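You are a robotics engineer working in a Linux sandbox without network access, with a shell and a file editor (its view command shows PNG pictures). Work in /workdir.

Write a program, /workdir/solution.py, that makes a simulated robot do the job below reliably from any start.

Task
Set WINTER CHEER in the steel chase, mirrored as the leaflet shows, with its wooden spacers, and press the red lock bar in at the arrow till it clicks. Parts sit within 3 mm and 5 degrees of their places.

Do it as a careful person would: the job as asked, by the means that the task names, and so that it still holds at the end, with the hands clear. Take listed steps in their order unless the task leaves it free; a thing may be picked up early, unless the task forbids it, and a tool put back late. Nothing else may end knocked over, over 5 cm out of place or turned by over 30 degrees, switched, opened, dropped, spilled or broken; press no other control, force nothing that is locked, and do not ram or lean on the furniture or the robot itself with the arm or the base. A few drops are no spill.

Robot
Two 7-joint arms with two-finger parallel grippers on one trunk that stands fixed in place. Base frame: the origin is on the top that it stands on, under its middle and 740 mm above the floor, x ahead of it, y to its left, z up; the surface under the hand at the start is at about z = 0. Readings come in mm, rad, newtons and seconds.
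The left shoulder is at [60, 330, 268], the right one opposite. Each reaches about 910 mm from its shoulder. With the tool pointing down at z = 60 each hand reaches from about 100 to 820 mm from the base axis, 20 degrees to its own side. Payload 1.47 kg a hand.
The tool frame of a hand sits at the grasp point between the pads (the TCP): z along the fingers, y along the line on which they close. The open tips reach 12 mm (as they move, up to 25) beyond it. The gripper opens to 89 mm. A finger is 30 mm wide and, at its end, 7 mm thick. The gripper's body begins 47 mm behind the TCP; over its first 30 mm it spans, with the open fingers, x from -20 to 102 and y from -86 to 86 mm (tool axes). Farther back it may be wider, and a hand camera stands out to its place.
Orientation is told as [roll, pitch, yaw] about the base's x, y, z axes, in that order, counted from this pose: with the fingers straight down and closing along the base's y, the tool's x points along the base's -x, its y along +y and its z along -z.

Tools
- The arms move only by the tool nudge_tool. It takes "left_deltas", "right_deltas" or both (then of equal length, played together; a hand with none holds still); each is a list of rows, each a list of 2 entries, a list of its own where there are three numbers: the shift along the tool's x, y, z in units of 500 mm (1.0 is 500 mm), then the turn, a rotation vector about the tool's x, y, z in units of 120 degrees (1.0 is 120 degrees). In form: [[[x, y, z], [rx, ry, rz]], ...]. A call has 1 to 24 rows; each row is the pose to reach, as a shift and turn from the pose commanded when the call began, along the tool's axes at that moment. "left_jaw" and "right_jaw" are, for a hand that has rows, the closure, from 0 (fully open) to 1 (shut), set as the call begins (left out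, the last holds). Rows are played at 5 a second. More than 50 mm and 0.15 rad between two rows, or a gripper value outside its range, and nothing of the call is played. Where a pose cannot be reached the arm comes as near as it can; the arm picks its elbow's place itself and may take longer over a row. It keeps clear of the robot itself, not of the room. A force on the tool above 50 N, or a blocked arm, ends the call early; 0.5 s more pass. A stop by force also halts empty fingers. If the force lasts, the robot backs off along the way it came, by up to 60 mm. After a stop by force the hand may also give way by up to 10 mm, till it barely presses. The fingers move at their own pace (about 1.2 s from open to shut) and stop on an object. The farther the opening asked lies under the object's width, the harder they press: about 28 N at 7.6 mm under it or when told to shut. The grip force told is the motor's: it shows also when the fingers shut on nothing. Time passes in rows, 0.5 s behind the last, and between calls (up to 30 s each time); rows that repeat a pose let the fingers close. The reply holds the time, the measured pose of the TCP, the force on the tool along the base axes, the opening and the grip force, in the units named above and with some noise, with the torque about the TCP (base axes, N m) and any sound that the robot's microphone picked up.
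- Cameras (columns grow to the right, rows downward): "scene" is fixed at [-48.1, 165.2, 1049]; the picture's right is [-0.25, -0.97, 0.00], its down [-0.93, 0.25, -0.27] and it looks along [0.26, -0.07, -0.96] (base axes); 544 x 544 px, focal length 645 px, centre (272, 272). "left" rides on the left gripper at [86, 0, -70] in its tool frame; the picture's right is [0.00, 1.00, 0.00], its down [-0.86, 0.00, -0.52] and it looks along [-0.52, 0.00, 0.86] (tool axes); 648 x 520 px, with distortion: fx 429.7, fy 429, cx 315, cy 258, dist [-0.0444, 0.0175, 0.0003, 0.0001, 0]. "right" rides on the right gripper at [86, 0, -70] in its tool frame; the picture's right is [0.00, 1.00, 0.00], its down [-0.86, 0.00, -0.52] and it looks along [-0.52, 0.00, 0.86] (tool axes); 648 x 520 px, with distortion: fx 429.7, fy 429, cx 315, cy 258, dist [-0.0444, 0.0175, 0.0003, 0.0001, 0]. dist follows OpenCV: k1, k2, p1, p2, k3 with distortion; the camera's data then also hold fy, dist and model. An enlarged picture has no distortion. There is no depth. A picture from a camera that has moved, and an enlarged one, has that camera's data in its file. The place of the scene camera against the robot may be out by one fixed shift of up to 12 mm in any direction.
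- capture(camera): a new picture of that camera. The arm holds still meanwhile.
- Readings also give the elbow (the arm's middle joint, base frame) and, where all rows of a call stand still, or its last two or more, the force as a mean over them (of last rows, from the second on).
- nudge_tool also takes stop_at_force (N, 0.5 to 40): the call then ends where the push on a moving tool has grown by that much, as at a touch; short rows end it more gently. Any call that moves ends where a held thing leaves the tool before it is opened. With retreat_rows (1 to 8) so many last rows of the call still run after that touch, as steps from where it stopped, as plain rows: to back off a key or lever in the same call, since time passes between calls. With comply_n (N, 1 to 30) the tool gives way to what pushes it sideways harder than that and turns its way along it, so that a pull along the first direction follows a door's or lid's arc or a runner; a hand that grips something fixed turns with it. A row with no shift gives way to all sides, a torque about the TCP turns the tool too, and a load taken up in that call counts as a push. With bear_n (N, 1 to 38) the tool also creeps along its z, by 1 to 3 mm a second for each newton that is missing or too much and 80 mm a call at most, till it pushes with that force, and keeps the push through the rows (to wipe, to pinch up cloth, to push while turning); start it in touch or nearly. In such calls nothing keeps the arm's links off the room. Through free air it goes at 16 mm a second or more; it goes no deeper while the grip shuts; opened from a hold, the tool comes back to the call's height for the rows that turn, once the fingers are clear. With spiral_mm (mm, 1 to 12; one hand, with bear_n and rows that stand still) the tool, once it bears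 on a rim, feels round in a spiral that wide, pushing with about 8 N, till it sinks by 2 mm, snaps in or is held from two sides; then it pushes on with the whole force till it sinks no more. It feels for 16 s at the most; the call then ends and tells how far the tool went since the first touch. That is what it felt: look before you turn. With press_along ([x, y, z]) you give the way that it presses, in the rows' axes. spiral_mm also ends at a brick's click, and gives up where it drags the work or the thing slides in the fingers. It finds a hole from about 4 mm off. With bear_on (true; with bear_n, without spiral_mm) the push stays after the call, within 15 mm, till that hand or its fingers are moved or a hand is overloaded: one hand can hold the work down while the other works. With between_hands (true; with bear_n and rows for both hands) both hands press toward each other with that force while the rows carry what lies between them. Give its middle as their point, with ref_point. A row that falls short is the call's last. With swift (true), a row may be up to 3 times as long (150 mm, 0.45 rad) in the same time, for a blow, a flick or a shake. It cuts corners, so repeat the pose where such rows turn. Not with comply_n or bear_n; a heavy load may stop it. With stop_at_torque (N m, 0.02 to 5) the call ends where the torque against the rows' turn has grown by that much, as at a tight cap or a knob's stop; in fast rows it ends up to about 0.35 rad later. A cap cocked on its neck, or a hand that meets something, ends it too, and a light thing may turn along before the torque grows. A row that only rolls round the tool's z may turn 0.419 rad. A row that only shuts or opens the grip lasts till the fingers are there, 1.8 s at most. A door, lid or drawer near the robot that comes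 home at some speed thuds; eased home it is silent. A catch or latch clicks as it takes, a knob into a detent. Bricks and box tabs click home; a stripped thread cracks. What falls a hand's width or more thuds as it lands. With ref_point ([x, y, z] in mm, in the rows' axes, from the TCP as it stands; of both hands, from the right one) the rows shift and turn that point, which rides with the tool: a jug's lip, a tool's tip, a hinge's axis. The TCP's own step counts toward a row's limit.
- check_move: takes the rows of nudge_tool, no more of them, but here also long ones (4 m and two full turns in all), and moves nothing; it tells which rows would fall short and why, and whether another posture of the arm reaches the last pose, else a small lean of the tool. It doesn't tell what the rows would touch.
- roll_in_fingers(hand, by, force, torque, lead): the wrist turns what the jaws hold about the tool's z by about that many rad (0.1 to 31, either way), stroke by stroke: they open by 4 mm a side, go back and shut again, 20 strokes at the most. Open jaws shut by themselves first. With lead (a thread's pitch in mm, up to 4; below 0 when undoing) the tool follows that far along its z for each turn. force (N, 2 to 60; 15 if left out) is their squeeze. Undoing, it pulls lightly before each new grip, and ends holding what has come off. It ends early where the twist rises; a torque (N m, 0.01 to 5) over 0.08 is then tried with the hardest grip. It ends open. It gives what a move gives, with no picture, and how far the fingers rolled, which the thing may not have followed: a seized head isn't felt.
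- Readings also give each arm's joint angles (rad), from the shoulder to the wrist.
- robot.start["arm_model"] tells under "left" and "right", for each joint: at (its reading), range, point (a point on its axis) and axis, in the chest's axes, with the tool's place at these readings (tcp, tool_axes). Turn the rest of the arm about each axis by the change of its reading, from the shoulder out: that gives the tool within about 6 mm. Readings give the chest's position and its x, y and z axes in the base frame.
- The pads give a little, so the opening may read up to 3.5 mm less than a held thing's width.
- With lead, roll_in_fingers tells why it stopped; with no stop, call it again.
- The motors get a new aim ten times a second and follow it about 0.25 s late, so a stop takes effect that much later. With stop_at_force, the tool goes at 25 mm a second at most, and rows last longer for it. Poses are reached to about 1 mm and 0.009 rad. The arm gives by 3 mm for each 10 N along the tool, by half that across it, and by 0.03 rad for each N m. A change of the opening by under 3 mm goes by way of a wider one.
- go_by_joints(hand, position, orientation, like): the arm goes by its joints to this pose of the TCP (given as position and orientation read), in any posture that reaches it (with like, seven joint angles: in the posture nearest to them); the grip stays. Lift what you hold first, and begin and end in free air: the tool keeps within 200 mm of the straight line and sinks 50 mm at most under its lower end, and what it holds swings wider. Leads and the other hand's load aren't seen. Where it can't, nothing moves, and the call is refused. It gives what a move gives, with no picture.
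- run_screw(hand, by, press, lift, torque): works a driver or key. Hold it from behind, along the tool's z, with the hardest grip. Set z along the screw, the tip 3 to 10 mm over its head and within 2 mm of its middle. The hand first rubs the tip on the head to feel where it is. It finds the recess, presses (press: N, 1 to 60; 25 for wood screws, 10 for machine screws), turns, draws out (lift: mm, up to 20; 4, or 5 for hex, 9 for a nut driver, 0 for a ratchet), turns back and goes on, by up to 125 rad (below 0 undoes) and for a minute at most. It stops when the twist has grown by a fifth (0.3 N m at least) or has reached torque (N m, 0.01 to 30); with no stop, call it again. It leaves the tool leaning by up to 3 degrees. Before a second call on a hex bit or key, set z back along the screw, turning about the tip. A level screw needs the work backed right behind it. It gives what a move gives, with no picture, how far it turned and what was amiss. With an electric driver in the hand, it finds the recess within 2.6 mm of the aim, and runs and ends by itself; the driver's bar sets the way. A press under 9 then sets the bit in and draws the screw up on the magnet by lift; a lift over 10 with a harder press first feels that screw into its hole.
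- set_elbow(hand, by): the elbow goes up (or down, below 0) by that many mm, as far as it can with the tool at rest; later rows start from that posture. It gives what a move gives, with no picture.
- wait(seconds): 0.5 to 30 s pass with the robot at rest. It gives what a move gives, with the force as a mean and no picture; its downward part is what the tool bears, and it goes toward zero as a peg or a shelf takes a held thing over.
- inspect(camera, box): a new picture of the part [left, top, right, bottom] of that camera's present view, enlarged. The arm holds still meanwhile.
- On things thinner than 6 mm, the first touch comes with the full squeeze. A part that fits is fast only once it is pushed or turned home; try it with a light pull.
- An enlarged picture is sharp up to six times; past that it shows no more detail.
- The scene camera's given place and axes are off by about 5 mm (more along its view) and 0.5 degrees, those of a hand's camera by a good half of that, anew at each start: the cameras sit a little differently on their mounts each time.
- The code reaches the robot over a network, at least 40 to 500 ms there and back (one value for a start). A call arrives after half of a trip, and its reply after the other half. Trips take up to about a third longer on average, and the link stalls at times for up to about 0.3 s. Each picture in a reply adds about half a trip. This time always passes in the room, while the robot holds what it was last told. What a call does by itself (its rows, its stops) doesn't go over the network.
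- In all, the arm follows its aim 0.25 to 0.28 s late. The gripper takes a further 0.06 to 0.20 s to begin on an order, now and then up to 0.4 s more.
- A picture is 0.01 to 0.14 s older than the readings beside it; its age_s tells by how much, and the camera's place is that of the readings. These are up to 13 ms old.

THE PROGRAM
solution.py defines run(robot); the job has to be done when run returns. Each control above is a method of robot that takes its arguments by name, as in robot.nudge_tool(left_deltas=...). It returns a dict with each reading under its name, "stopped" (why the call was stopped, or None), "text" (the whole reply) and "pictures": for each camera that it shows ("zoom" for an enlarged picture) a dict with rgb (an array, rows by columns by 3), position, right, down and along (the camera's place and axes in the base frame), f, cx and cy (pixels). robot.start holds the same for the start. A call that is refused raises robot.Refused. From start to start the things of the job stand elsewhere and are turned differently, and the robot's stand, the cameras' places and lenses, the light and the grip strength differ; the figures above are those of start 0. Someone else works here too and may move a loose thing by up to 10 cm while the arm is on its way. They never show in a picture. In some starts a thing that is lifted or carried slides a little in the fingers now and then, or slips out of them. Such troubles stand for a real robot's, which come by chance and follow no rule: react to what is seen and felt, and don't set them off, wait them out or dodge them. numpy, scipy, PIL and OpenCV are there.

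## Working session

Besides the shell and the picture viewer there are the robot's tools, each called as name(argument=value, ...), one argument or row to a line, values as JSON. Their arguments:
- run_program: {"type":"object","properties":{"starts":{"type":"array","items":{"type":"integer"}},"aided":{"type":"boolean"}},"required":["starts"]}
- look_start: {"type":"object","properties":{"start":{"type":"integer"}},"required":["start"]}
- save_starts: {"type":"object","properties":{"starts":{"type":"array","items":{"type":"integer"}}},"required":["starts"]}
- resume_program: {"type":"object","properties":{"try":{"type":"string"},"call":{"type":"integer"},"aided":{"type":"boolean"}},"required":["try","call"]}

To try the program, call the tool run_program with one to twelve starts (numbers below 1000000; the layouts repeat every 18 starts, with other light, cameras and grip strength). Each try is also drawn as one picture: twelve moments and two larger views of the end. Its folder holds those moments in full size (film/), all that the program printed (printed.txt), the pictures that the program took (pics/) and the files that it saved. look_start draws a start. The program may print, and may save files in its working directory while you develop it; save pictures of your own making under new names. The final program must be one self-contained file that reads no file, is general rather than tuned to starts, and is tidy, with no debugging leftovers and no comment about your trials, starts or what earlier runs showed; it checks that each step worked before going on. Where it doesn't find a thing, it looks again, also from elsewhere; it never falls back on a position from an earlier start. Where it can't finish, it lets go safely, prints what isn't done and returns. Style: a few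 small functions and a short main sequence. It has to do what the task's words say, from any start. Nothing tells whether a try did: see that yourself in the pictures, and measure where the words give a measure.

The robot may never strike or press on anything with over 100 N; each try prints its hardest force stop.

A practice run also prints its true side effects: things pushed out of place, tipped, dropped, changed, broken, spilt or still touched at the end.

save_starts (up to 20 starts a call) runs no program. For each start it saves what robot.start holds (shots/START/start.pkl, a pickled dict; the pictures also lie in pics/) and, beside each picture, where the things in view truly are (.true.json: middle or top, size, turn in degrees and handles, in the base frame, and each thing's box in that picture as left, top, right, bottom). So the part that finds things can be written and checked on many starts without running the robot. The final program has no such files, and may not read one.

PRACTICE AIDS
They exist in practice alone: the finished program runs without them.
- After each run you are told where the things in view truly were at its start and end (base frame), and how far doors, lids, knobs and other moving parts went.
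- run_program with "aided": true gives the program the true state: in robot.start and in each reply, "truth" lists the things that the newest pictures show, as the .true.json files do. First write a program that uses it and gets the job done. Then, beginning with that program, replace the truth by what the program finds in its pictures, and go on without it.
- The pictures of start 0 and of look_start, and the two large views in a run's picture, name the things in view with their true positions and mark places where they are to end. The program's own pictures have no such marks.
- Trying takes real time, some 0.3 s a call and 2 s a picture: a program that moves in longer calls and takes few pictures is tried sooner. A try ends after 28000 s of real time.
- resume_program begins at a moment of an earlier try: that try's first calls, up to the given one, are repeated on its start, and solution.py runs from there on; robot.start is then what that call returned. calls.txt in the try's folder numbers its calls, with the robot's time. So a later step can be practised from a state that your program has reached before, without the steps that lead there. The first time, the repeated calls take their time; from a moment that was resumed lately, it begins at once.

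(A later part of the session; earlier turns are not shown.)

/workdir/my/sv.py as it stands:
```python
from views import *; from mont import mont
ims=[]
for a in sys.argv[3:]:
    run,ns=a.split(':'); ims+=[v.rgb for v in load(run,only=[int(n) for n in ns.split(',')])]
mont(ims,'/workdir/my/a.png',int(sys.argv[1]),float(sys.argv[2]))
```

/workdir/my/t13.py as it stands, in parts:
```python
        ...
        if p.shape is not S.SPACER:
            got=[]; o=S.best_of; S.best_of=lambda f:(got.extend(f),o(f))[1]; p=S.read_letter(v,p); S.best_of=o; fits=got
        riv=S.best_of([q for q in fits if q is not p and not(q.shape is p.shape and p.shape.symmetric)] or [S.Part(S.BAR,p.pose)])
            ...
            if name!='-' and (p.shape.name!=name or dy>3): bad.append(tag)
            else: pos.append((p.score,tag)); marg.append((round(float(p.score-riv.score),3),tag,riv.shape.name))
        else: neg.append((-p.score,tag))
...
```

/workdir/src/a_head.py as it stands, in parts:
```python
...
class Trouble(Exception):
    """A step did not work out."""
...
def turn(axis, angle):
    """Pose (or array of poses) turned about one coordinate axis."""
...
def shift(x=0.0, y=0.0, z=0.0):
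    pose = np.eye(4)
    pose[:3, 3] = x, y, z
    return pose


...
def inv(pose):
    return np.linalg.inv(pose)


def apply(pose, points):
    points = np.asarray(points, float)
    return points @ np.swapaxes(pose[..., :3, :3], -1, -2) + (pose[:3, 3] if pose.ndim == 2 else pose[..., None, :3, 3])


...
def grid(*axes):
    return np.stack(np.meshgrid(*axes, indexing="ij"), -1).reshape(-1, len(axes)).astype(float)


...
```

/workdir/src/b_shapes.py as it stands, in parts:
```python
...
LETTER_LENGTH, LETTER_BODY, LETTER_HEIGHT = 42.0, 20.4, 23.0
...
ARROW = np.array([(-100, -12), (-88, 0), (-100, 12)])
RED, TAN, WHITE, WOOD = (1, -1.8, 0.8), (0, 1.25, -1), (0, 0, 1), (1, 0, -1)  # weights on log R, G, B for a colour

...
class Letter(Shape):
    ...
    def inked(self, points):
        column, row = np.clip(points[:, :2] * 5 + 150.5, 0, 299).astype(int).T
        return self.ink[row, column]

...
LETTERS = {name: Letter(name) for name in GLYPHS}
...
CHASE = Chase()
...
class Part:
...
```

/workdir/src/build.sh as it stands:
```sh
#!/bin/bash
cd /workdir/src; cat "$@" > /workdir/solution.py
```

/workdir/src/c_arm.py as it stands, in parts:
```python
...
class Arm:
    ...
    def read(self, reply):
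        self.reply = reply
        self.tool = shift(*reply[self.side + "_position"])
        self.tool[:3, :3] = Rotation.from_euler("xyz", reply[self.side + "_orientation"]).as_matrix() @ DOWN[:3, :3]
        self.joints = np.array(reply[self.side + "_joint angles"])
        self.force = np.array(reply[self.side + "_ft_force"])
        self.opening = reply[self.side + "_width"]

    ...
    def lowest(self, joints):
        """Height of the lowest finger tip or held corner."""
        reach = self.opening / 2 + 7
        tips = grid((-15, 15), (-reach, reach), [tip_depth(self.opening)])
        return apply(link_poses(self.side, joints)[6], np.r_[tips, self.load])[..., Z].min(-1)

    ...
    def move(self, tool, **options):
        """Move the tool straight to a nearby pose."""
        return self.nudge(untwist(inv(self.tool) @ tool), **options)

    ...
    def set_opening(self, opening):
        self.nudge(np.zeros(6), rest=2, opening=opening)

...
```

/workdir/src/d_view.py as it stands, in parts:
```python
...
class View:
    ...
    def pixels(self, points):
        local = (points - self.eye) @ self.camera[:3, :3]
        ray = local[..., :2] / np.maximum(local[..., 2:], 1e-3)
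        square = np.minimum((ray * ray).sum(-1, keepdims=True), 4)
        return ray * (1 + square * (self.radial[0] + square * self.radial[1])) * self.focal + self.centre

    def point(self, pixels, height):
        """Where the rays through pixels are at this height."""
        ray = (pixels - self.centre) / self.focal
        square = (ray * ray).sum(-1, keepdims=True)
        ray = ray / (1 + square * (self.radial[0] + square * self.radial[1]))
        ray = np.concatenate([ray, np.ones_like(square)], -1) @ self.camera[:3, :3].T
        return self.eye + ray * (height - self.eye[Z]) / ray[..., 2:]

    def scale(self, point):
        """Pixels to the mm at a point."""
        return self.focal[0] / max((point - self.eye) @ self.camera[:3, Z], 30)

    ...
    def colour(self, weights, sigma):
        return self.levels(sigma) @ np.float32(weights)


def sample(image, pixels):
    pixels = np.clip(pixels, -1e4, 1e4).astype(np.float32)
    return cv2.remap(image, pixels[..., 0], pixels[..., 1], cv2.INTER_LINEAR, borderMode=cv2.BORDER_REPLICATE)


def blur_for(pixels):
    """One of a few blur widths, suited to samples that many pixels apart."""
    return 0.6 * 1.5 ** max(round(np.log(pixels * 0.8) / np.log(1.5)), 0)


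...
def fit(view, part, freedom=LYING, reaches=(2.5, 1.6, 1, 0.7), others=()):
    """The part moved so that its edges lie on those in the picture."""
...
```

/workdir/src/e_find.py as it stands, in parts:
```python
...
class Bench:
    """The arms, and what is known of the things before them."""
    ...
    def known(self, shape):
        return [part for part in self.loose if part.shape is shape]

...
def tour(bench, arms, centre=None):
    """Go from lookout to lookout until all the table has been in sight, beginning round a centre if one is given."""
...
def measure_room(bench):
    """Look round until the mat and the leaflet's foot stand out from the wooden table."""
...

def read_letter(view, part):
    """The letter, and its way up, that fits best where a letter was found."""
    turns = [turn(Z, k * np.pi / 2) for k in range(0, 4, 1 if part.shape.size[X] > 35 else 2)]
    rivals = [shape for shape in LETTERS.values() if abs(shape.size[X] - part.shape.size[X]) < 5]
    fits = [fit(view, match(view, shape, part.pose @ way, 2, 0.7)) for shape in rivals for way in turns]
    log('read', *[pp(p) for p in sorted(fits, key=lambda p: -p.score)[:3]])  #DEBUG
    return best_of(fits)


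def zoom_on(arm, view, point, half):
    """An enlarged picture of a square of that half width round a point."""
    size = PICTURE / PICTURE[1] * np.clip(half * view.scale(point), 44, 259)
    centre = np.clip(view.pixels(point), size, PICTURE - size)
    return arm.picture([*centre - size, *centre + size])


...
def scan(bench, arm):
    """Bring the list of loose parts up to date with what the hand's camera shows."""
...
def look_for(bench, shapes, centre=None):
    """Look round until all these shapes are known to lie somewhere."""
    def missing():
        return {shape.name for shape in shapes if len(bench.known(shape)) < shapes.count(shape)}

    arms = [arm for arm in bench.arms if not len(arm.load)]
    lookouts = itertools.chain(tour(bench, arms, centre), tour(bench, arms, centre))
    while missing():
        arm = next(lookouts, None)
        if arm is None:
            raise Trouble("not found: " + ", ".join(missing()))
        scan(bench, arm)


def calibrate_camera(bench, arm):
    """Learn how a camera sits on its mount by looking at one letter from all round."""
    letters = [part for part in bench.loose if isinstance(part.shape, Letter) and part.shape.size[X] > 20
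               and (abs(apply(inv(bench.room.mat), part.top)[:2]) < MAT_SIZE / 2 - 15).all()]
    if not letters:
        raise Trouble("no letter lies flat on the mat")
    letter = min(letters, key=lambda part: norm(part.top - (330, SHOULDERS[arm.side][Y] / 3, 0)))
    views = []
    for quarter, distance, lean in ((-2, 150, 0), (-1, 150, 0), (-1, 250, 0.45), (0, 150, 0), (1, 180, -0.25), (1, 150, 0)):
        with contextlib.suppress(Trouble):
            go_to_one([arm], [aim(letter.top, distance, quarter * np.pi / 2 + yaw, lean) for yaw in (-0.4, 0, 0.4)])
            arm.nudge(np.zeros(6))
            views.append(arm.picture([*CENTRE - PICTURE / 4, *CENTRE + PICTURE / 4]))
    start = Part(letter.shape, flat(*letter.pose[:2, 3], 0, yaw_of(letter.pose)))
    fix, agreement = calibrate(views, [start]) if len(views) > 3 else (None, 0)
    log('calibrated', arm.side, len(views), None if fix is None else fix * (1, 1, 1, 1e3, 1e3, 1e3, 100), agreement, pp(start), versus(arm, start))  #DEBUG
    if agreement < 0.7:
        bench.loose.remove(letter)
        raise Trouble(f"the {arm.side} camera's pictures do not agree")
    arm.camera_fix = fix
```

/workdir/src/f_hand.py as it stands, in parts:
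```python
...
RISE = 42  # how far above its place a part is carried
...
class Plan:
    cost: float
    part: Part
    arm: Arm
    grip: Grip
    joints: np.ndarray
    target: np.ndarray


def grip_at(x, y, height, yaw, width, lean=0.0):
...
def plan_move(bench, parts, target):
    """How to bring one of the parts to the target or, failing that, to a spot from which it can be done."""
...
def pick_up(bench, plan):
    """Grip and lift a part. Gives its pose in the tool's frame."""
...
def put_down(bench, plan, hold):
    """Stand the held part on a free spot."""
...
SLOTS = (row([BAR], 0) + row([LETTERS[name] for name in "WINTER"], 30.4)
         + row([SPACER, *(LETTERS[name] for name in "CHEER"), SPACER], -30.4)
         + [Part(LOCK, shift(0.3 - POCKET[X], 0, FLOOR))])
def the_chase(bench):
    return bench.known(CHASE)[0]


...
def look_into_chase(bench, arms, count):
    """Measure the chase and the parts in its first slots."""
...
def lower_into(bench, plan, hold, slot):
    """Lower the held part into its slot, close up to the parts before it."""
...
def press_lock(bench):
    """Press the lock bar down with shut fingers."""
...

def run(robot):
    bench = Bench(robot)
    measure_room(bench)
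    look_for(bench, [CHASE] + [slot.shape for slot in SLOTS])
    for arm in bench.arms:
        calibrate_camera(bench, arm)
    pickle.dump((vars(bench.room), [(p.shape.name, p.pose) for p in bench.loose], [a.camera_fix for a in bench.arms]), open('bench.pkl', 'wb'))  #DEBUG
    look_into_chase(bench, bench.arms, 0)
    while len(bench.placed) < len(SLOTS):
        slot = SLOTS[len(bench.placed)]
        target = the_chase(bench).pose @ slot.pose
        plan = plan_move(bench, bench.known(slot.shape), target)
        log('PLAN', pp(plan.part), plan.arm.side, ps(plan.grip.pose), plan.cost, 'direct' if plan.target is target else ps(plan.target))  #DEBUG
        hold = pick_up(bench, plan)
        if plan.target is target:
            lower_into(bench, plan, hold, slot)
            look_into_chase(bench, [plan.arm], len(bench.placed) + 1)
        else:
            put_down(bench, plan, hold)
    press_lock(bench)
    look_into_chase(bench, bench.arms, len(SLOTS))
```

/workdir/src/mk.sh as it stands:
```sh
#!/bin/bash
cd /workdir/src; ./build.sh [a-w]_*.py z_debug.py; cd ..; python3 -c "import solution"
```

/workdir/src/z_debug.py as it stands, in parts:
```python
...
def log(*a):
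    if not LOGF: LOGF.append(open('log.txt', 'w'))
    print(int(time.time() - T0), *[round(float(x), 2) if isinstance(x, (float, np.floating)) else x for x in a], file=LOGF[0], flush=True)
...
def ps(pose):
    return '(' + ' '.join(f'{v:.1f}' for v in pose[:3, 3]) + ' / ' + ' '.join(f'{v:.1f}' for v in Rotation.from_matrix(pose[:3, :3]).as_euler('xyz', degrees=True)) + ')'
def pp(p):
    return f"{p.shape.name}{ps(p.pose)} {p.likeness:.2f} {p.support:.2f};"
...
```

```bash
cd /workdir/src; python3 - <<'E'
s=open('e_find.py').read()
a=s.index("def read_letter"); b=s.index("def zoom_on")
s=s[:a]+'''def ink_likeness(view, part):
    """How well the ink of a letter agrees with the picture, point by point."""
    face = grid(*[np.arange(-r, r, 0.6) for r in part.shape.size[:2] / 2 - 1.5], [LETTER_HEIGHT])
    rays = face - apply(inv(part.pose), view.eye)
    ink = [part.shape.inked(face - rays / rays[:, 2:] * depth) for depth in np.linspace(0, LETTER_HEIGHT - LETTER_BODY, 3)]
    tan = sample(view.colour(TAN, blur_for(0.3 * view.scale(part.top))), view.pixels(apply(part.pose, face))[None])[0]
    low, high = np.percentile(tan, (30, 96))
    tan = np.clip((tan - low) / (high - low + 1e-6), 0.15, 0.6)
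    return -np.corrcoef(tan, 0.4 * ink[0] + 0.6 * np.any(ink, 0))[0, 1] if np.ptp(tan) else 0


def read_letter(view, part):
    """The letter, and its way up, that fits best where a letter was found."""
    turns = [turn(Z, k * np.pi / 2) for k in range(0, 4, 1 if part.shape.size[X] > 35 else 2)]
    rivals = [shape for shape in LETTERS.values() if abs(shape.size[X] - part.shape.size[X]) < 5]
    fits = [fit(view, Part(shape, part.pose @ way)) for shape in rivals for way in turns]
    log('read', *[(p.shape.name, round(float(ink_likeness(view, p)), 2), round(float(p.score), 2)) for p in sorted(fits, key=lambda p: -ink_likeness(view, p))[:3]])  #DEBUG
    return max(fits, key=lambda letter: ink_likeness(view, letter) + letter.score / 2)


'''+s[b:]
a=s.index("    arms = [arm for arm in bench.arms if not len"); b=s.index("def calibrate_camera")
s=s[:a]+'''    for attempt in range(3):
        if attempt == 2:  # a letter may have been misread
            bench.loose = [part for part in bench.loose if not isinstance(part.shape, Letter)]
        lookouts = tour(bench, [arm for arm in bench.arms if not len(arm.load)], centre)
        while missing() and (arm := next(lookouts, None)):
            scan(bench, arm)
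        if not missing():
            return
    raise Trouble("not found: " + ", ".join(missing()))


'''+s[b:]
open('e_find.py','w').write(s)
s=open('b_shapes.py').read()
s=s.replace("(0, 1.25, -1)","(0, 1, -1)")
open('b_shapes.py','w').write(s)
s=open('../my/t13.py').read()
s=s.replace("got=[]; o=S.best_of; S.best_of=lambda f:(got.extend(f),o(f))[1]; p=S.read_letter(v,p); S.best_of=o; fits=got","got=[]; S.log=lambda *a:got.extend(a[1:]); p=S.read_letter(v,p); r=[g for g in got[1:] if not(g[0]==p.shape.name and p.shape.symmetric)]; mg=round(got[0][1]-(r[0][1] if r else 0),2)\n        else: mg=1")
s=s.replace("round(float(p.score-riv.score),3),tag,riv.shape.name","mg,tag")
open('../my/t13.py','w').write(s)
E
./mk.sh; cd ../my; export OMP_NUM_THREADS=1 OPENBLAS_NUM_THREADS=1; python3 t13.py 008_start1 009_start9 & python3 t13.py 008_start5 009_start3; wait
```

```text
bad []
low 32 ['9:14 spacer>spacer 0.94/0.69', '1:28 spacer>spacer 0.94/0.71', '1:15 spacer>spacer 0.94/0.74', '1:26 ->F 0.94/0.76', '9:17 W>W 0.94/0.81', '9:20 ->M 0.96/0.79']
margin [(0.05, '1:12 H>H 0.97/0.96'), (0.11, '9:8 H>H 0.96/0.92'), (0.16, '9:29 N>N 0.97/0.81'), (0.17, '1:21 R>R 0.94/0.92'), (0.18, '9:19 E>E 0.98/0.89'), (0.19, '1:17 N>N 0.96/0.90')]
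neg ['1:11 ->spacer 0.55/0.61', '1:8 ->spacer 0.59/0.48', '1:9 spacing bar>spacer 0.63/0.43', '1:10 spacing bar>I 0.65/0.37']
bad []
low 35 ['5:12 N>N 0.86/0.65', '5:36 ->M 0.84/0.68', '5:28 spacer>spacer 0.85/0.70', '3:19 R>R 0.95/0.79', '3:24 C>C 0.96/0.79', '5:15 E>E 0.96/0.79']
margin [(0.08, '3:10 H>H 0.98/0.99'), (0.1, '5:12 N>N 0.86/0.65'), (0.16, '5:18 R>R 0.96/0.89'), (0.16, '5:29 H>H 0.98/0.85'), (0.16, '5:41 N>N 0.95/0.93'), (0.17, '3:19 R>R 0.95/0.79')]
neg ['5:61 ->spacer 0.57/0.65', '3:12 ->T 0.74/0.47', '5:24 ->spacer 0.61/0.59', '5:45 ->spacer 0.52/0.64']
```

run_program(
  starts=[3],
  aided=true,
)

```text
start 3: the program crashed; ended at 216 s after 103 calls; force stops 0; side effects: none; picture: runs/010_start3/film.png
truly, at the start (base frame, mm): steel chase middle [262.0, 40.0, 8.0], turned -90.0 degrees; letter w block middle [525.0, -276.0, 10.0], turned 71.0 degrees; letter i block middle [201.0, -108.0, 12.0], turned 107.0 degrees; letter n block middle [324.0, -310.0, 11.0], turned -16.0 degrees; letter t block middle [109.0, -36.0, 10.0], turned -172.0 degrees; letter e block middle [340.0, 206.0, 12.0], turned -171.0 degrees; letter r block middle [182.0, -235.0, 12.0], turned -85.0 degrees; spacing block middle [198.0, 197.0, 9.0], turned 60.0 degrees; letter c block middle [278.0, -240.0, 12.0], turned 4.0 degrees; letter h block middle [417.0, 124.0, 12.0], turned 29.0 degrees; letter e block middle [481.0, 309.0, 10.0], turned -109.0 degrees; letter e block middle [385.0, -258.0, 12.0], turned 155.0 degrees; letter r block middle [66.0, 119.0, 10.0], turned -76.0 degrees; spacing block middle [414.0, 51.0, 9.0], turned 144.0 degrees; spacing bar middle [365.0, 44.0, 8.0], turned -88.0 degrees; lock bar middle [347.0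, 353.0, 10.0], turned 97.0 degrees
truly, at the end (base frame, mm): steel chase middle [262.0, 40.0, 8.0], turned -90.0 degrees; letter w block middle [525.0, -276.0, 10.0], turned 71.0 degrees; letter i block middle [201.0, -108.0, 12.0], turned 107.0 degrees; letter n block middle [324.0, -310.0, 11.0], turned -16.0 degrees; letter t block middle [109.0, -36.0, 10.0], turned -172.0 degrees; letter e block middle [340.0, 206.0, 12.0], turned -171.0 degrees; letter r block middle [182.0, -235.0, 12.0], turned -85.0 degrees; spacing block middle [198.0, 197.0, 9.0], turned 60.0 degrees; letter c block middle [278.0, -240.0, 12.0], turned 4.0 degrees; letter h block middle [417.0, 124.0, 12.0], turned 29.0 degrees; letter e block middle [481.0, 309.0, 10.0], turned -109.0 degrees; letter e block middle [385.0, -258.0, 12.0], turned 155.0 degrees; letter r block middle [66.0, 119.0, 10.0], turned -76.0 degrees; spacing block middle [414.0, 51.0, 9.0], turned 144.0 degrees; spacing bar middle [370.0, -16.0, 8.0], turned -88.0 degrees; lock bar middle [347.0, 353.0, 10.0], turned 97.0 degrees
Traceback (most recent call last):
  File "solution.py", line 1231, in run
    hold = pick_up(bench, plan)
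  File "solution.py", line 1083, in pick_up
    confirm(bench, scan(bench, arm), part)
    ~~~~~~~^^^^^^^^^^^^^^^^^^^^^^^^^^^^^^^
  File "solution.py", line 1059, in confirm
    raise Trouble("a part is not where it was seen")
<run_path>.Trouble: a part is not where it was seen
```

```bash
cd /workdir/src; python3 - <<'E'
s=open('f_hand.py').read()
a=s.index("def run(robot)")
s=s[:a]+'''def recover(bench, plan):
    """After a mishap: lift the hand, and stand what it still holds on a free spot."""
    arm = plan.arm
    if plan.hold is None or arm.opening < plan.grip.width - 6:
        arm.load = np.zeros((0, 3))
        arm.set_opening(max(arm.opening, plan.grip.width) + 5)
    if (rise := RISE - arm.lowest(arm.joints)) > 3:
        arm.move(shift(z=rise) @ arm.tool)


def set_next(bench):
    """Bring the next part to its slot."""
    count = len(bench.placed)
    slot, centre = SLOTS[count], None
    for _ in range(6):
        plan = None
        try:
            look_for(bench, [CHASE, slot.shape], centre)
            target = the_chase(bench).pose @ slot.pose
            plan = plan_move(bench, bench.known(slot.shape), target)
            log('PLAN', pp(plan.part), plan.arm.side, ps(plan.grip.pose), plan.cost, 'direct' if plan.target is target else ps(plan.target))  #DEBUG
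            plan.hold = pick_up(bench, plan)
            if plan.target is target:
                lower_into(bench, plan, plan.hold, slot)
                look_into_chase(bench, [plan.arm], count + 1)
                return
            put_down(bench, plan, plan.hold)
        except Trouble as trouble:
            log('TROUBLE', trouble)  #DEBUG
            if plan:
                recover(bench, plan)
                centre = plan.part.top
    raise Trouble(f"the {slot.shape.name} could not be set")


def run(robot):
    bench = Bench(robot)
    measure_room(bench)
    look_for(bench, [CHASE] + [slot.shape for slot in SLOTS])
    for arm in bench.arms:
        calibrate_camera(bench, arm)
    pickle.dump((vars(bench.room), [(p.shape.name, p.pose) for p in bench.loose], [a.camera_fix for a in bench.arms]), open('bench.pkl', 'wb'))  #DEBUG
    look_into_chase(bench, bench.arms, 0)
    while len(bench.placed) < len(SLOTS):
        set_next(bench)
    press_lock(bench)
    look_into_chase(bench, bench.arms, len(SLOTS))


'''
s=s.replace("    target: np.ndarray\n","    target: np.ndarray\n    hold: np.ndarray = None  # the part's pose in the tool's frame, once it is held\n")
open('f_hand.py','w').write(s)
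E
./mk.sh; tail -12 ../runs/010_start3/log.txt | cut -c1-200
```

```text
183 leg right 200.2 [ 0.82 -0.17  0.44  2.5  -0.33  0.72  1.48] off 0.02
184 nudge right 201.8 [0. 0. 0.] -> [228.5  39.1 146.6] [-0.002, 0.297, -3.131] F [-0.3  0.5 -0.1] w 88.8 0.2 
185 view 44
185 chase chase(262.4 39.9 0.2 / 0.2 -0.1 -90.2) 0.95 0.92; change (-0.9 -2.4 0.1 / 0.6 1.3 -0.7)
185 PLAN spacing bar(365.8 46.4 0.3 / -0.4 1.3 91.9) 0.91 0.85; left (0.0 -0.0 30.3 / 180.0 0.0 -0.0) 0.7 direct
187 nudge left 205.8 [0. 0. 0.] -> [477.8 288.4 751.9] [0.0, 0.841, 3.044] F [ 0.2 -0.7 -0.8] w 34.4 0.1 
188 leg right 208.6 [ 0.45 -0.18  0.23  1.75 -0.16  1.11  0.73] off 0.02
190 leg right 210.6 [ 0.1 -0.2  0.   1.   0.   1.5  0. ] off 0.01
191 leg left 213.1 [ 0.29 -0.06  0.13  1.73 -0.01  1.04  1.18] off 0.11
192 leg left 215.6 [ 0.47  0.09  0.27  2.45 -0.02  0.58  2.36] off 0.12
194 view 45
194 confirm spacing bar(368.5 35.7 0.6 / -0.6 1.1 92.3) 0.60 0.66; TRUE spacing block d=[-45.56 -15.15] yaw 144.0 tilt 0 z [0.0, 18.0]
```

run_program(
  starts=[3],
  aided=true,
)

```text
start 3: the program ran to its end; ended at 1168 s after 726 calls; force stops 0; side effects: none; picture: runs/011_start3/film.png
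truly, at the start (base frame, mm): steel chase middle [262.0, 40.0, 8.0], turned -90.0 degrees; letter w block middle [525.0, -276.0, 10.0], turned 71.0 degrees; letter i block middle [201.0, -108.0, 12.0], turned 107.0 degrees; letter n block middle [324.0, -310.0, 11.0], turned -16.0 degrees; letter t block middle [109.0, -36.0, 10.0], turned -172.0 degrees; letter e block middle [340.0, 206.0, 12.0], turned -171.0 degrees; letter r block middle [182.0, -235.0, 12.0], turned -85.0 degrees; spacing block middle [198.0, 197.0, 9.0], turned 60.0 degrees; letter c block middle [278.0, -240.0, 12.0], turned 4.0 degrees; letter h block middle [417.0, 124.0, 12.0], turned 29.0 degrees; letter e block middle [481.0, 309.0, 10.0], turned -109.0 degrees; letter e block middle [385.0, -258.0, 12.0], turned 155.0 degrees; letter r block middle [66.0, 119.0, 10.0], turned -76.0 degrees; spacing block middle [414.0, 51.0, 9.0], turned 144.0 degrees; spacing bar middle [365.0, 44.0, 8.0], turned -88.0 degrees; lock bar middle [347.0, 353.0, 10.0], turned 97.0 degrees
truly, at the end (base frame, mm): steel chase middle [262.0, 40.0, 8.0], turned -90.0 degrees; letter w block middle [293.0, -25.0, 20.0], turned -90.0 degrees; letter i block middle [293.0, 2.0, 20.0], turned 90.0 degrees; letter n block middle [293.0, 22.0, 20.0], turned -90.0 degrees; letter t block middle [293.0, 47.0, 20.0], turned -90.0 degrees; letter e block middle [231.0, 33.0, 20.0], turned -90.0 degrees; letter r block middle [231.0, 80.0, 20.0], turned -90.0 degrees; spacing block middle [232.0, -38.0, 17.0], turned -90.0 degrees; letter c block middle [232.0, -18.0, 20.0], turned -90.0 degrees; letter h block middle [231.0, 8.0, 20.0], turned -90.0 degrees; letter e block middle [231.0, 56.0, 20.0], turned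 -90.0 degrees; letter e block middle [293.0, 71.0, 20.0], turned -90.0 degrees; letter r block middle [293.0, 95.0, 20.0], turned -90.0 degrees; spacing block middle [232.0, 101.0, 17.0], turned -89.0 degrees; spacing bar middle [263.0, 32.0, 16.0], turned 90.0 degrees; lock bar middle [262.0, 125.0, 18.0], turned -90.0 degrees
```

```bash
cd /workdir/runs/011_start3; ls; grep -E "TROUBLE|PLAN" log.txt | cut -c1-150; echo; awk '/PLAN N/{f=1} /PLAN T/{f=0} f' log.txt | cut -c1-150
```

```text
bench.pkl
calls.txt
film
film.png
log.txt
pics
printed.txt
solution.py
views.pkl
196 PLAN spacing bar(366.0 46.3 0.3 / -0.2 0.7 91.9) 0.90 0.83; left (0.0 -0.0 30.3 / 180.0 0.0 -0.0) 0.7 direct
248 PLAN W(526.5 -281.1 -1.1 / -0.6 0.5 70.9) 0.97 0.85; right (-0.0 0.0 36.9 / 180.0 0.0 180.0) 0.58 direct
308 PLAN I(201.3 -109.5 -0.2 / 0.2 -1.1 -72.8) 0.98 0.98; right (-10.2 0.0 36.9 / 180.0 0.0 180.0) 0.55 direct
355 PLAN N(324.9 -313.6 -1.2 / 2.9 0.0 -16.3) 0.97 0.78; right (-4.0 -0.0 36.9 / 180.0 0.0 -0.0) 0.72 direct
403 PLAN T(109.0 -38.0 -2.0 / 0.4 0.0 -172.2) 0.99 0.99; right (-5.3 0.0 36.9 / 180.0 0.0 180.0) 3.26 direct
453 PLAN E(386.4 -262.9 0.3 / 1.6 0.8 154.7) 0.96 0.86; right (-5.9 0.0 36.9 / 180.0 0.0 180.0) 0.41 direct
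504 PLAN R(65.0 117.1 -3.0 / 0.3 -0.4 -75.4) 0.95 0.78; right (-4.1 0.0 36.9 / 180.0 0.0 180.0) 0.63 direct
557 PLAN spacer(415.5 52.5 -0.9 / 0.6 1.2 143.7) 0.95 0.96; right (-9.8 -0.0 35.4 / 180.0 0.0 -0.0) 0.9 direct
563 TROUBLE a part is not where it was seen
564 PLAN spacer(196.6 195.8 -0.8 / -0.0 -1.2 60.5) 0.94 0.99; right (-9.8 -0.0 35.4 / 180.0 0.0 -0.0) 0.91 direct
615 PLAN C(278.4 -244.4 0.5 / -1.4 -0.3 3.6) 0.96 0.78; left (-4.2 -0.0 36.9 / 180.0 0.0 -0.0) 0.7 direct
675 PLAN H(418.0 125.5 -0.5 / -0.3 0.0 28.9) 0.98 0.99; right (-4.0 0.0 36.9 / 180.0 0.0 180.0) 0.86 direct
733 PLAN E(340.7 207.6 -0.5 / 0.2 0.1 -170.8) 0.98 0.86; right (-5.9 0.0 36.9 / 180.0 0.0 180.0) 0.65 direct
775 PLAN E(480.4 310.7 -2.9 / 0.2 0.5 -108.7) 0.99 0.94; left (-5.8 -0.0 36.9 / 180.0 0.0 -0.0) 0.77 direct
791 TROUBLE stopped (left hand): the held thing left the tool; the commanded pose is now the measured one
798 PLAN E(475.5 284.6 -2.2 / 0.3 0.0 -102.7) 0.98 0.98; left (-5.8 -0.0 36.9 / 180.0 0.0 -0.0) 2.62 direct
836 PLAN R(182.2 -236.1 -0.6 / -0.1 -0.0 -85.0) 0.97 0.88; left (-4.0 -0.0 36.9 / 180.0 0.0 -0.0) 0.74 direct
879 PLAN spacer(421.3 -19.8 -0.2 / -0.0 1.2 145.4) 0.94 1.00; left (-9.8 -0.0 35.4 / 180.0 0.0 -0.0) 1.01 direct
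915 PLAN lock bar(347.1 355.6 -2.2 / -0.1 -1.6 97.6) 0.96 0.89; left (-16.5 -0.0 35.0 / 180.0 0.0 -0.0) 0.53 direct

355 PLAN N(324.9 -313.6 -1.2 / 2.9 0.0 -16.3) 0.97 0.78; right (-4.0 -0.0 36.9 / 180.0 0.0 -0.0) 0.72 direct
356 nudge right 400.0 [0. 0. 0.] -> [236.5  16.  146.8] [0.002, 0.3, -2.361] F [ 0.3 -0.2 -0.2] w 58.1 0.1 
358 leg right 402.0 [ 0.01 -0.46  0.03  2.97  0.1   0.62  0.24] off 0.01
359 view 63
359 read ('N', 0.73, 0.95) ('N', 0.73, 0.93) ('H', 0.59, 0.86)
359 confirm N(323.5 -309.0 -1.1 / 2.9 0.6 -16.4) 0.95 0.96; TRUE letter n block d=[-0.52  0.46] yaw -16.0 tilt 3 z [-2.0, 24.0]
360 nudge right 404.9 [-1.4  -3.12 23.6 ] -> [ 319.5 -309.5   54.4] [-0.046, -0.016, 2.855] F [-0.5 -0.1  0.9] w 58.1 0.0 
361 view 64
362 read ('N', 0.7, 0.93) ('N', 0.7, 0.9) ('H', 0.55, 0.82)
362 confirm N(323.8 -309.2 -0.7 / 2.4 0.9 -16.3) 0.93 0.91; TRUE letter n block d=[-0.13  0.3 ] yaw -16.0 tilt 3 z [-2.0, 24.0]
363 nudge right 407.3 [0.74 0.23 3.14] -> [ 321.  -309.4   51.4] [-0.046, -0.014, 2.864] F [-0.3  0.7  0.6] w 58.1 0.0 
364 nudge right 409.5 [-0.52  1.3  15.12] -> [ 319.7 -310.5   36.2] [-0.037, -0.012, 2.853] F [ 0.2  0.  -0.9] w 58.1 0.1 
364 nudge right 410.6 [ 0.21 -0.82 -0.02] -> [ 320.8 -309.5   36.2] [-0.045, -0.016, 2.855] F [-0.5  0.  -0.4] w 58.1 0.0 
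365 nudge right 411.8 [-0.56  0.45 -0.06] -> [ 319.9 -310.8   36.3] [-0.045, -0.014, 2.855] F [ 0.4  0.1 -0.2] w 58.1 0.0 
366 nudge right 413.0 [-0.06 -1.04  0.1 ] -> [ 319.7 -309.4   36. ] [-0.042, -0.023, 2.864] F [0.1 0.1 0.6] w 58.1 0.1 
366 settled [ 0.51  0.23 -0.27  0.33  6.89  6.58]
367 nudge right 415.1 [0. 0. 0.] -> [ 321.  -309.7   36.2] [-0.042, -0.023, 2.864] F [ 0.6 -0.7 -0.4] w 42.1 25.2 
368 nudge right 416.7 [ -1.78  -1.45 -41.99] -> [ 319.2 -309.4   79.1] [-0.035, -0.016, 2.856] F [-0.2 -1.  -0.6] w 42.1 25.3 
370 view 65
370 in hand N(322.3 -309.0 42.3 / 2.1 0.4 -16.4) 0.86 0.72; change (0.0 0.3 0.0 / 0.1 -0.1 0.4)
373 leg right 421.2 [ 0.68  0.11  0.31  2.39 -0.05  0.63  2.6 ] off 0.1
375 view 66
375 in hand N(294.3 27.0 41.9 / 0.9 0.5 -90.8) 0.87 0.79; change (-0.4 0.2 -0.3 / 0.8 0.3 -0.7)
375 chase chase(261.9 40.2 0.4 / 0.2 -0.5 -90.2) 0.89 0.87; change (0.1 -0.3 0.1 / -0.0 -0.8 0.0)
376 nudge right 423.5 [-0.24 -0.33  8.38] -> [294.6  30.3  70.7] [0.009, 0.005, 1.576] F [-0.5 -0.2 -0.4] w 42.1 25.0 
376 settled [ 0.35  0.17 -0.02 -3.45  0.77 -2.79]
376 at (-4, np.float64(2.0), 25) (-4.4 2.3 25.0 / 0.2 0.0 -0.2) None
378 nudge right 425.5 [ 0.4   0.01 12.98] -> [294.9  29.3  57.4] [0.017, 0.005, 1.585] F [0.9 0.3 0.4] w 42.1 25.1 
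379 nudge right 426.6 [-0.54  0.43 -0.32] -> [294.9  29.5  57.7] [0.009, 0.005, 1.576] F [-0.1 -0.6  0.1] w 42.1 25.7 
380 nudge right 427.8 [-0.34  0.43 -0.02] -> [293.7  30.6  57.3] [0.009, 0.005, 1.576] F [-0.5 -0.3 -0.2] w 42.1 24.9 
381 nudge right 429.0 [ 0.77 -0.76 -0.42] -> [294.7  29.2  57.9] [0.017, 0.005, 1.585] F [ 0.7 -0.2 -2.2] w 42.1 25.7 
381 settled [-0.64  0.22  0.18  4.51  0.64  6.22]
381 at (-4, np.float64(2.0), 12) (-3.4 2.1 12.2 / -0.3 0.0 0.4) None
382 nudge right 430.3 [0.33 2.19 2.22] -> [293.1  28.4  55.9] [0.017, 0.014, 1.576] F [ 0.6 -0.3 -1.5] w 42.1 25.2 
383 nudge right 431.5 [-0.43  0.62  0.18] -> [292.4  29.   55.8] [0.009, 0.003, 1.576] F [-0.1  0.5 -1. ] w 42.1 25.1 
385 nudge right 432.7 [ 0.18 -0.08  0.08] -> [292.4  28.9  55.6] [0.009, 0.005, 1.576] F [ 1.   0.8 -0.7] w 42.1 24.9 
385 settled [ 0.08 -0.07 -0.12 -3.45  0.77 -2.79]
385 at (-3, 0, 10) (-3.1 0.0 9.9 / 0.2 0.0 -0.2) None
386 nudge right 434.2 [ 0.11 -0.16  7.3 ] -> [291.5  29.   48.6] [0.018, 0.006, 1.585] F [-0.6 -0.1  0. ] w 42.1 25.0 
387 nudge right 435.4 [ 0.25 -1.    0.28] -> [293.   28.3  48.6] [0.009, 0.004, 1.576] F [ 0.2 -0.1 -0.2] w 42.1 25.3 
389 nudge right 436.6 [-0.46  0.5   0.3 ] -> [292.7  29.5  47.6] [0.009, 0.005, 1.576] F [-0.2 -0.2 -0.3] w 42.1 25.6 
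390 nudge right 437.7 [ 0.74  0.21 -0.7 ] -> [292.7  28.   48.6] [0.017, 0.006, 1.583] F [-0.3  0.5 -0.2] w 42.1 25.2 
390 settled [-0.76  0.19  0.3   4.52 -0.33  4.2 ]
390 at (-3, 0, np.float64(2.5777656168229797)) (-2.2 0.1 2.9 / -0.3 -0.0 0.2) None
391 nudge right 439.0 [2.44 0.24 0.29] -> [291.8  25.9  48.6] [0.011, 0.007, 1.579] F [0.1 1.9 0.6] w 42.1 25.0 
392 nudge right 440.1 [ 0.35 -0.69  0.26] -> [292.5  26.   48.9] [0.012, 0.007, 1.578] F [-1.1  2.8 -0.2] w 42.1 25.1 
393 nudge right 441.3 [0.44 0.01 0.57] -> [292.7  25.9  47.8] [0.012, 0.005, 1.576] F [-0.2  1.7  0. ] w 42.1 24.8 
395 nudge right 442.5 [ 0.34  0.22 -0.53] -> [292.7  25.8  47.7] [0.012, 0.003, 1.576] F [ 0.1  2.9 -0.4] w 42.1 25.3 
395 settled [ 0.24  0.22 -0.63 -0.45  2.77 -2.76]
395 at (0.2, 0, np.float64(2.5777656168229797)) (-0.2 0.2 1.9 / 0.0 0.2 -0.2) None
396 view 67
397 nudge right 444.9 [0. 0. 0.] -> [292.8  25.9  47.6] [0.012, 0.003, 1.585] F [-0.3  0.2  0.5] w 48.8 0.0 
399 nudge right 446.9 [  0.13   0.5  -42.  ] -> [292.2  26.1  89.9] [0.01, 0.003, 1.586] F [-0.2 -0.6  0.7] w 48.8 0.0 
400 leg right 449.3 [ 0.72 -0.18  0.54  2.5  -0.3   0.72  1.48] off 0.01
402 nudge right 451.5 [0. 0. 0.] -> [224.5  40.3 146.5] [0.0, 0.302, 3.137] F [ 1.  -0.4  0.3] w 88.7 0.1 
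403 view 68
403 chase chase(262.2 39.8 0.3 / 0.3 0.3 -90.1) 0.95 0.89; change (0.3 0.3 -0.1 / 0.2 0.8 0.0)
403 slot spacing bar (0.8 -1.8 -0.4 / -3.2 3.1 -0.6) 0.97 0.91 TRUE spacing bar d=[-0.3  -1.54] yaw 90.0 tilt 0 z [8.0, 23.0]
403 slot W (-0.0 -2.6 -0.4 / -2.9 0.2 -0.9) 0.82 0.73 TRUE letter w block d=[-1.72 -0.66] yaw -90.0 tilt 0 z [8.0, 31.0]
403 slot I (0.4 0.7 -0.6 / 0.6 -0.7 0.1) 0.96 0.98 TRUE letter i block d=[-0.02 -0.63] yaw 90.0 tilt 0 z [8.0, 31.0]
403 slot N (-0.2 -0.4 1.0 / -0.4 0.2 0.1) 0.9 0.86 TRUE letter n block d=[0.14 0.14] yaw -90.0 tilt 0 z [8.0, 31.0]
```

View /workdir/runs/011_start3/film.png

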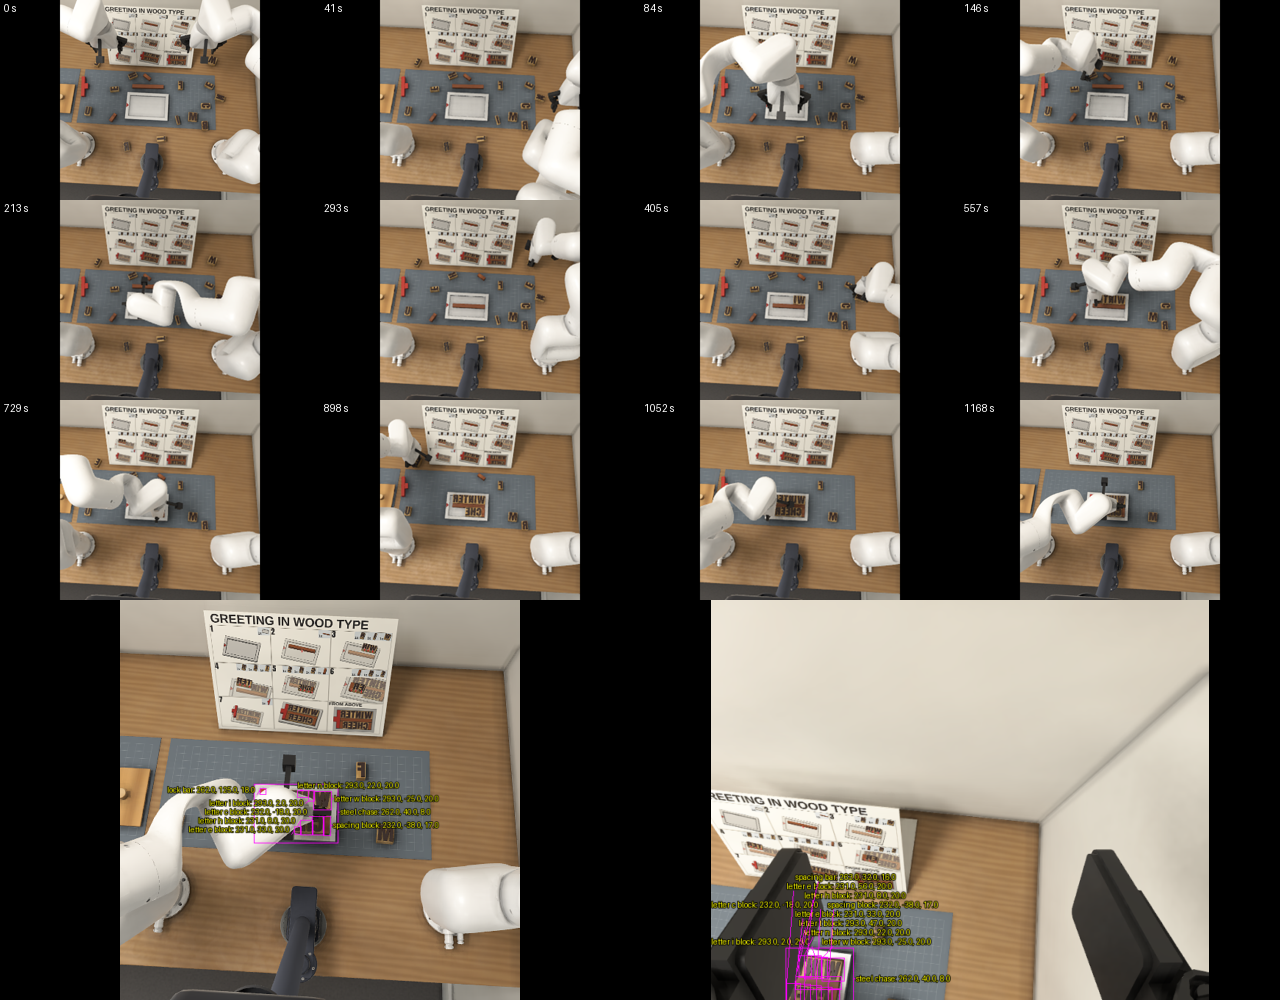

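```bash
cd /workdir/runs/011_start3; grep -B9 -A12 "TROUBLE stopped" log.txt | cut -c1-190; echo; awk '/PLAN lock/{f=1} f' log.txt | grep -v -E "settled|leg" | tail -48 | cut -c1-230; cd ../../my; N=$(grep -c " view " ../runs/011_start3/log.txt); python3 sv.py 3 .85 011_start3:64,66,67,$((N-3)),$((N-1)),$N
```

```text
786 nudge left 893.9 [ 0.69 -0.09 -0.53] -> [483.5 314.6  34.7] [-0.005, 0.019, 1.237] F [ 0.3 -0.4  0.4] w 57.9 0.0 
786 nudge left 895.1 [-0.22  0.64  0.15] -> [482.5 314.5  34.8] [-0.005, 0.019, 1.246] F [-0.5  0.  -0.1] w 57.9 0.1 
787 nudge left 896.3 [-0.65 -0.27  0.25] -> [483.2 315.2  34.4] [0.0, 0.012, 1.246] F [-0.3  0.5  0.1] w 57.9 0.2 
787 settled [ 0.25  0.17 -0.14  3.39  3.75  2.87]
788 nudge left 898.4 [0. 0. 0.] -> [483.3 315.2  34.4] [-0.002, 0.011, 1.246] F [0.1 0.1 0.7] w 42.2 25.3 
789 nudge left 900.0 [  0.74   0.18 -42.13] -> [482.8 315.   75.9] [0.002, 0.023, 1.237] F [-0.2  0.1 -0.6] w 42.2 25.4 
790 view 114
790 in hand E(480.6 309.2 38.6 / 0.1 -0.1 -109.0) 0.93 0.84; change (-1.0 0.1 -0.7 / 0.0 1.4 0.2)
791 leg left 903.2 [ 0.45 -0.3   0.59  2.79  0.3   0.61 -0.8 ] off 0.07
791 TROUBLE stopped (left hand): the held thing left the tool; the commanded pose is now the measured one
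792 nudge left 905.4 [0. 0. 0.] -> [251.9  70.   82.2] [-0.011, 0.009, 1.533] F [-0.1  0.9 -0.2] w 46.9 0.0 
795 leg left 909.0 [-0.1  -0.32 -0.25  2.14  0.25  1.43 -1.96] off 0.04
796 view 115
796 view 116
798 small [475.02 281.28  19.  ] E(475.5 284.6 -2.2 / 0.3 0.0 -102.7) 0.98 0.98; F(475.6 284.9 -1.8 / 1.0 1.3 -102.4) 0.78 0.80;
798 read ('E', 0.99, 0.98) ('F', 0.68, 0.78) ('R', 0.36, 0.49)
798 found E(475.5 284.6 -2.2 / 0.3 0.0 -102.7) 0.98 0.98; TRUE letter e block d=[1.41 0.65] yaw -103.0 tilt 0 z [-2.0, 21.0]
798 PLAN E(475.5 284.6 -2.2 / 0.3 0.0 -102.7) 0.98 0.98; left (-5.8 -0.0 36.9 / 180.0 0.0 -0.0) 2.62 direct
800 nudge left 914.0 [0. 0. 0.] -> [415.3 398.3 307.2] [0.002, 0.351, 1.574] F [ 0.  -0.4  0. ] w 58.1 0.0 
800 leg left 916.1 [-0.06  0.09  0.16  2.43 -0.02  0.62 -1.68] off 0.02
801 view 117
802 read ('E', 0.93, 0.91) ('F', 0.74, 0.79) ('T', 0.33, 0.5)

950 view 141
951 nudge left 1134.4 [0. 0. 0.] -> [261.  141.4  47.1] [-0.009, -0.052, 1.574] F [0.2 0.  0.2] w 34.6 0.0 
952 nudge left 1136.4 [ -2.18  -0.38 -41.94] -> [260.5 141.   88.7] [-0.009, -0.052, 1.574] F [-0.4 -0.5  0.1] w 34.6 0.0 
953 nudge left 1140.4 [0. 0. 0.] -> [261.8  77.1 146.2] [0.0, 0.299, 1.574] F [ 0.  -0.1  0.4] w 88.8 0.0 
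954 view 142
954 chase chase(262.0 39.6 0.1 / 0.1 -0.0 -89.7) 0.83 0.76; change (0.3 0.2 0.2 / -0.0 0.3 0.1)
954 slot spacing bar (-0.2 0.5 -0.6 / -0.4 -1.7 0.0) 0.91 0.95 TRUE spacing bar d=[-0.43 -0.1 ] yaw 90.0 tilt 0 z [8.0, 23.0]
954 slot W (-0.3 0.7 -0.3 / 0.9 0.3 0.1) 0.94 0.92 TRUE letter w block d=[ 0.26 -0.33] yaw -90.0 tilt 0 z [8.0, 31.0]
954 slot I (0.7 0.1 0.0 / -0.8 -2.2 0.2) 0.95 0.96 TRUE letter i block d=[-0.14 -0.51] yaw 90.0 tilt 0 z [8.0, 31.0]
955 slot N (0.3 0.5 -0.1 / 0.3 -0.3 0.2) 0.89 0.83 TRUE letter n block d=[-0.13 -0.13] yaw -90.0 tilt 0 z [8.0, 31.0]
955 slot T (1.5 0.3 0.0 / 0.3 -3.8 -0.1) 0.96 0.82 TRUE letter t block d=[-0.41 -0.59] yaw -90.0 tilt 0 z [8.0, 31.0]
955 slot E (-1.4 -0.3 0.2 / -1.9 3.6 0.5) 0.96 0.82 TRUE letter e block d=[-0.78  0.41] yaw -90.0 tilt 0 z [8.0, 31.0]
955 slot R (-1.5 0.1 -0.6 / -1.1 0.1 -0.4) 0.89 0.57 TRUE letter r block d=[-0.61  1.66] yaw -90.0 tilt 0 z [8.0, 31.0]
955 slot spacer (0.4 -0.4 -1.1 / -1.8 -0.7 -0.3) 0.72 1.0 TRUE spacing block d=[-0.07 -0.93] yaw -90.0 tilt 0 z [8.0, 26.0]
955 slot C (-1.0 0.5 0.5 / -0.5 2.4 -0.1) 0.94 0.81 TRUE letter c block d=[0.45 0.36] yaw -90.0 tilt 0 z [8.0, 31.0]
955 slot H (0.2 0.4 -0.3 / 1.7 -0.2 0.3) 0.94 0.9 TRUE letter h block d=[ 0.85 -0.06] yaw -90.0 tilt 0 z [8.0, 31.0]
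955 slot E (-0.1 1.2 1.0 / 3.6 1.3 -0.1) 0.93 0.88 TRUE letter e block d=[ 1.19 -0.37] yaw -90.0 tilt 0 z [8.0, 31.0]
955 slot E (-0.2 0.8 0.1 / 2.9 1.5 -0.4) 0.95 0.88 TRUE letter e block d=[ 0.81 -0.48] yaw -90.0 tilt 0 z [8.0, 31.0]
955 slot R (0.5 0.4 0.1 / 1.8 -0.8 -0.5) 0.93 0.86 TRUE letter r block d=[ 0.39 -0.19] yaw -90.0 tilt 0 z [8.0, 31.0]
955 slot spacer (0.2 1.5 0.0 / 0.5 -1.5 0.9) 0.32 0.8 TRUE spacing block d=[ 0.62 -0.18] yaw -89.0 tilt 0 z [8.0, 26.0]
955 slot lock bar (-1.8 -0.5 1.4 / -0.1 3.2 -0.0) 0.99 0.85 TRUE lock bar d=[0.03 1.08] yaw -90.0 tilt 4 z [11.0, 33.0]
957 nudge left 1144.9 [0. 0. 0.] -> [261.8  77.1 146.2] [0.0, 0.299, 1.574] F [-0.4 -0.2  0.3] w 0.2 22.5 
959 nudge left 1149.3 [ 0.19  1.83 34.18] -> [261.8 117.8  60.7] [-0.061, 0.002, 3.14] F [-0.6  0.3 -0.9] w 0.2 22.5 
959 nudge left 1150.5 [-0.74 -0.4  -0.85] -> [261.7 118.1  61.9] [-0.059, -0.005, -3.135] F [-0.5 -0.4 -0.4] w 0.2 22.9 
960 nudge left 1151.7 [-0.64 -0.03  0.34] -> [260.5 117.9  60.9] [-0.051, 0.004, -3.134] F [-0.3 -0.1  0.5] w 0.2 23.3 
960 nudge left 1152.8 [ 0.57 -0.28 -0.65] -> [261.1 118.7  62.1] [-0.058, -0.004, -3.135] F [ 0.1 -0.7  0.2] w 0.2 22.8 
962 nudge left 1156.6 [ 0.04  1.74 20.46] -> [260.4 118.6  52.5] [-0.058, -0.005, -3.135] F [0.4 0.2 0.7] w 0.2 23.0 heard: snap | stopped in row 14 (left hand): the force on the tool changed by as much as was asked; the commanded
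964 nudge left 1158.7 [ 0.71  1.09 10.88] -> [260.2 118.5  52.5] [-0.059, 0.0, -3.138] F [ 0.9 -0.4  0.7] w 0.2 22.9 stopped in row 6 (left hand): the force on the tool changed by as much as was asked; the commanded pose now li
966 nudge left 1161.1 [ 0.86  1.   10.89] -> [261.3 119.   52.7] [-0.059, 0.0, -3.138] F [0.  1.5 1.2] w 0.2 22.8 stopped in row 7 (left hand): the force on the tool changed by as much as was asked; the commanded pose now li
967 nudge left 1162.6 [ -0.24  -1.68 -42.84] -> [261.2 118.1  95.4] [-0.049, 0.003, -3.138] F [ 0.3 -0.3  0.6] w 0.2 22.9 
969 nudge left 1167.3 [0. 0. 0.] -> [224.9  39.4 146.6] [-0.002, 0.298, -3.135] F [0.5 1.1 0.8] w 88.9 0.0 
970 view 143
970 chase chase(262.0 40.0 -0.0 / 0.1 -0.1 -89.7) 0.88 1.00; change (-0.4 -0.0 -0.2 / -0.0 -0.1 -0.0)
970 slot spacing bar (-0.5 -0.2 -0.5 / -2.8 -3.9 -0.1) 0.73 0.74 TRUE spacing bar d=[-0.86  0.91] yaw 90.0 tilt 0 z [8.0, 23.0]
970 slot W (0.4 -0.0 -0.4 / -1.0 -0.4 -0.3) 0.93 0.95 TRUE letter w block d=[-0.16 -0.43] yaw -90.0 tilt 0 z [8.0, 31.0]
970 slot I (0.5 -0.5 -0.3 / -2.4 -0.5 -0.3) 0.96 0.96 TRUE letter i block d=[-0.51 -0.22] yaw 90.0 tilt 0 z [8.0, 31.0]
970 slot N (0.5 0.3 0.1 / -0.1 -0.4 0.2) 0.91 0.88 TRUE letter n block d=[-0.23  0.09] yaw -90.0 tilt 0 z [8.0, 31.0]
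970 slot T (1.1 0.3 0.2 / 0.2 -2.0 0.2) 0.97 0.91 TRUE letter t block d=[-0.39 -0.07] yaw -90.0 tilt 0 z [8.0, 31.0]
970 slot E (-0.6 0.1 -0.1 / -0.7 2.3 -0.1) 0.96 0.65 TRUE letter e block d=[-0.6   0.19] yaw -90.0 tilt 0 z [8.0, 31.0]
970 slot R (0.9 0.1 -0.2 / -0.5 -3.1 0.2) 0.92 0.82 TRUE letter r block d=[-0.73  0.25] yaw -90.0 tilt 0 z [8.0, 31.0]
970 slot spacer (-1.0 -0.2 -1.6 / -0.5 6.8 -0.3) 0.86 0.94 TRUE spacing block d=[-0.16 -0.35] yaw -90.0 tilt 0 z [8.0, 26.0]
970 slot C (-0.2 0.7 0.5 / 0.3 1.2 0.3) 0.93 0.93 TRUE letter c block d=[0.52 0.19] yaw -90.0 tilt 0 z [8.0, 31.0]
970 slot H (1.4 1.2 -0.5 / 3.2 -2.1 0.6) 0.94 0.91 TRUE letter h block d=[ 1.34 -0.47] yaw -90.0 tilt 0 z [8.0, 31.0]
970 slot E (0.9 1.6 0.8 / 3.8 -0.8 0.8) 0.94 0.78 TRUE letter e block d=[ 1.5  -0.61] yaw -90.0 tilt 0 z [8.0, 31.0]
970 slot E (0.8 1.4 0.1 / 3.6 -0.3 -0.2) 0.94 0.88 TRUE letter e block d=[ 1.16 -0.7 ] yaw -90.0 tilt 0 z [8.0, 31.0]
970 slot R (1.0 0.8 0.2 / 2.4 -1.0 -0.0) 0.93 0.83 TRUE letter r block d=[ 0.68 -0.27] yaw -90.0 tilt 0 z [8.0, 31.0]
971 slot spacer (0.4 1.1 -0.1 / 2.2 -0.3 0.0) -0.0 0.82 TRUE spacing block d=[-0.02 -0.11] yaw -89.0 tilt 0 z [8.0, 26.0]
971 slot lock bar (0.2 0.5 0.5 / 2.2 0.4 -1.3) 0.99 0.76 TRUE lock bar d=[-0.43  0.08] yaw -90.0 tilt 0 z [8.0, 28.0]
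```

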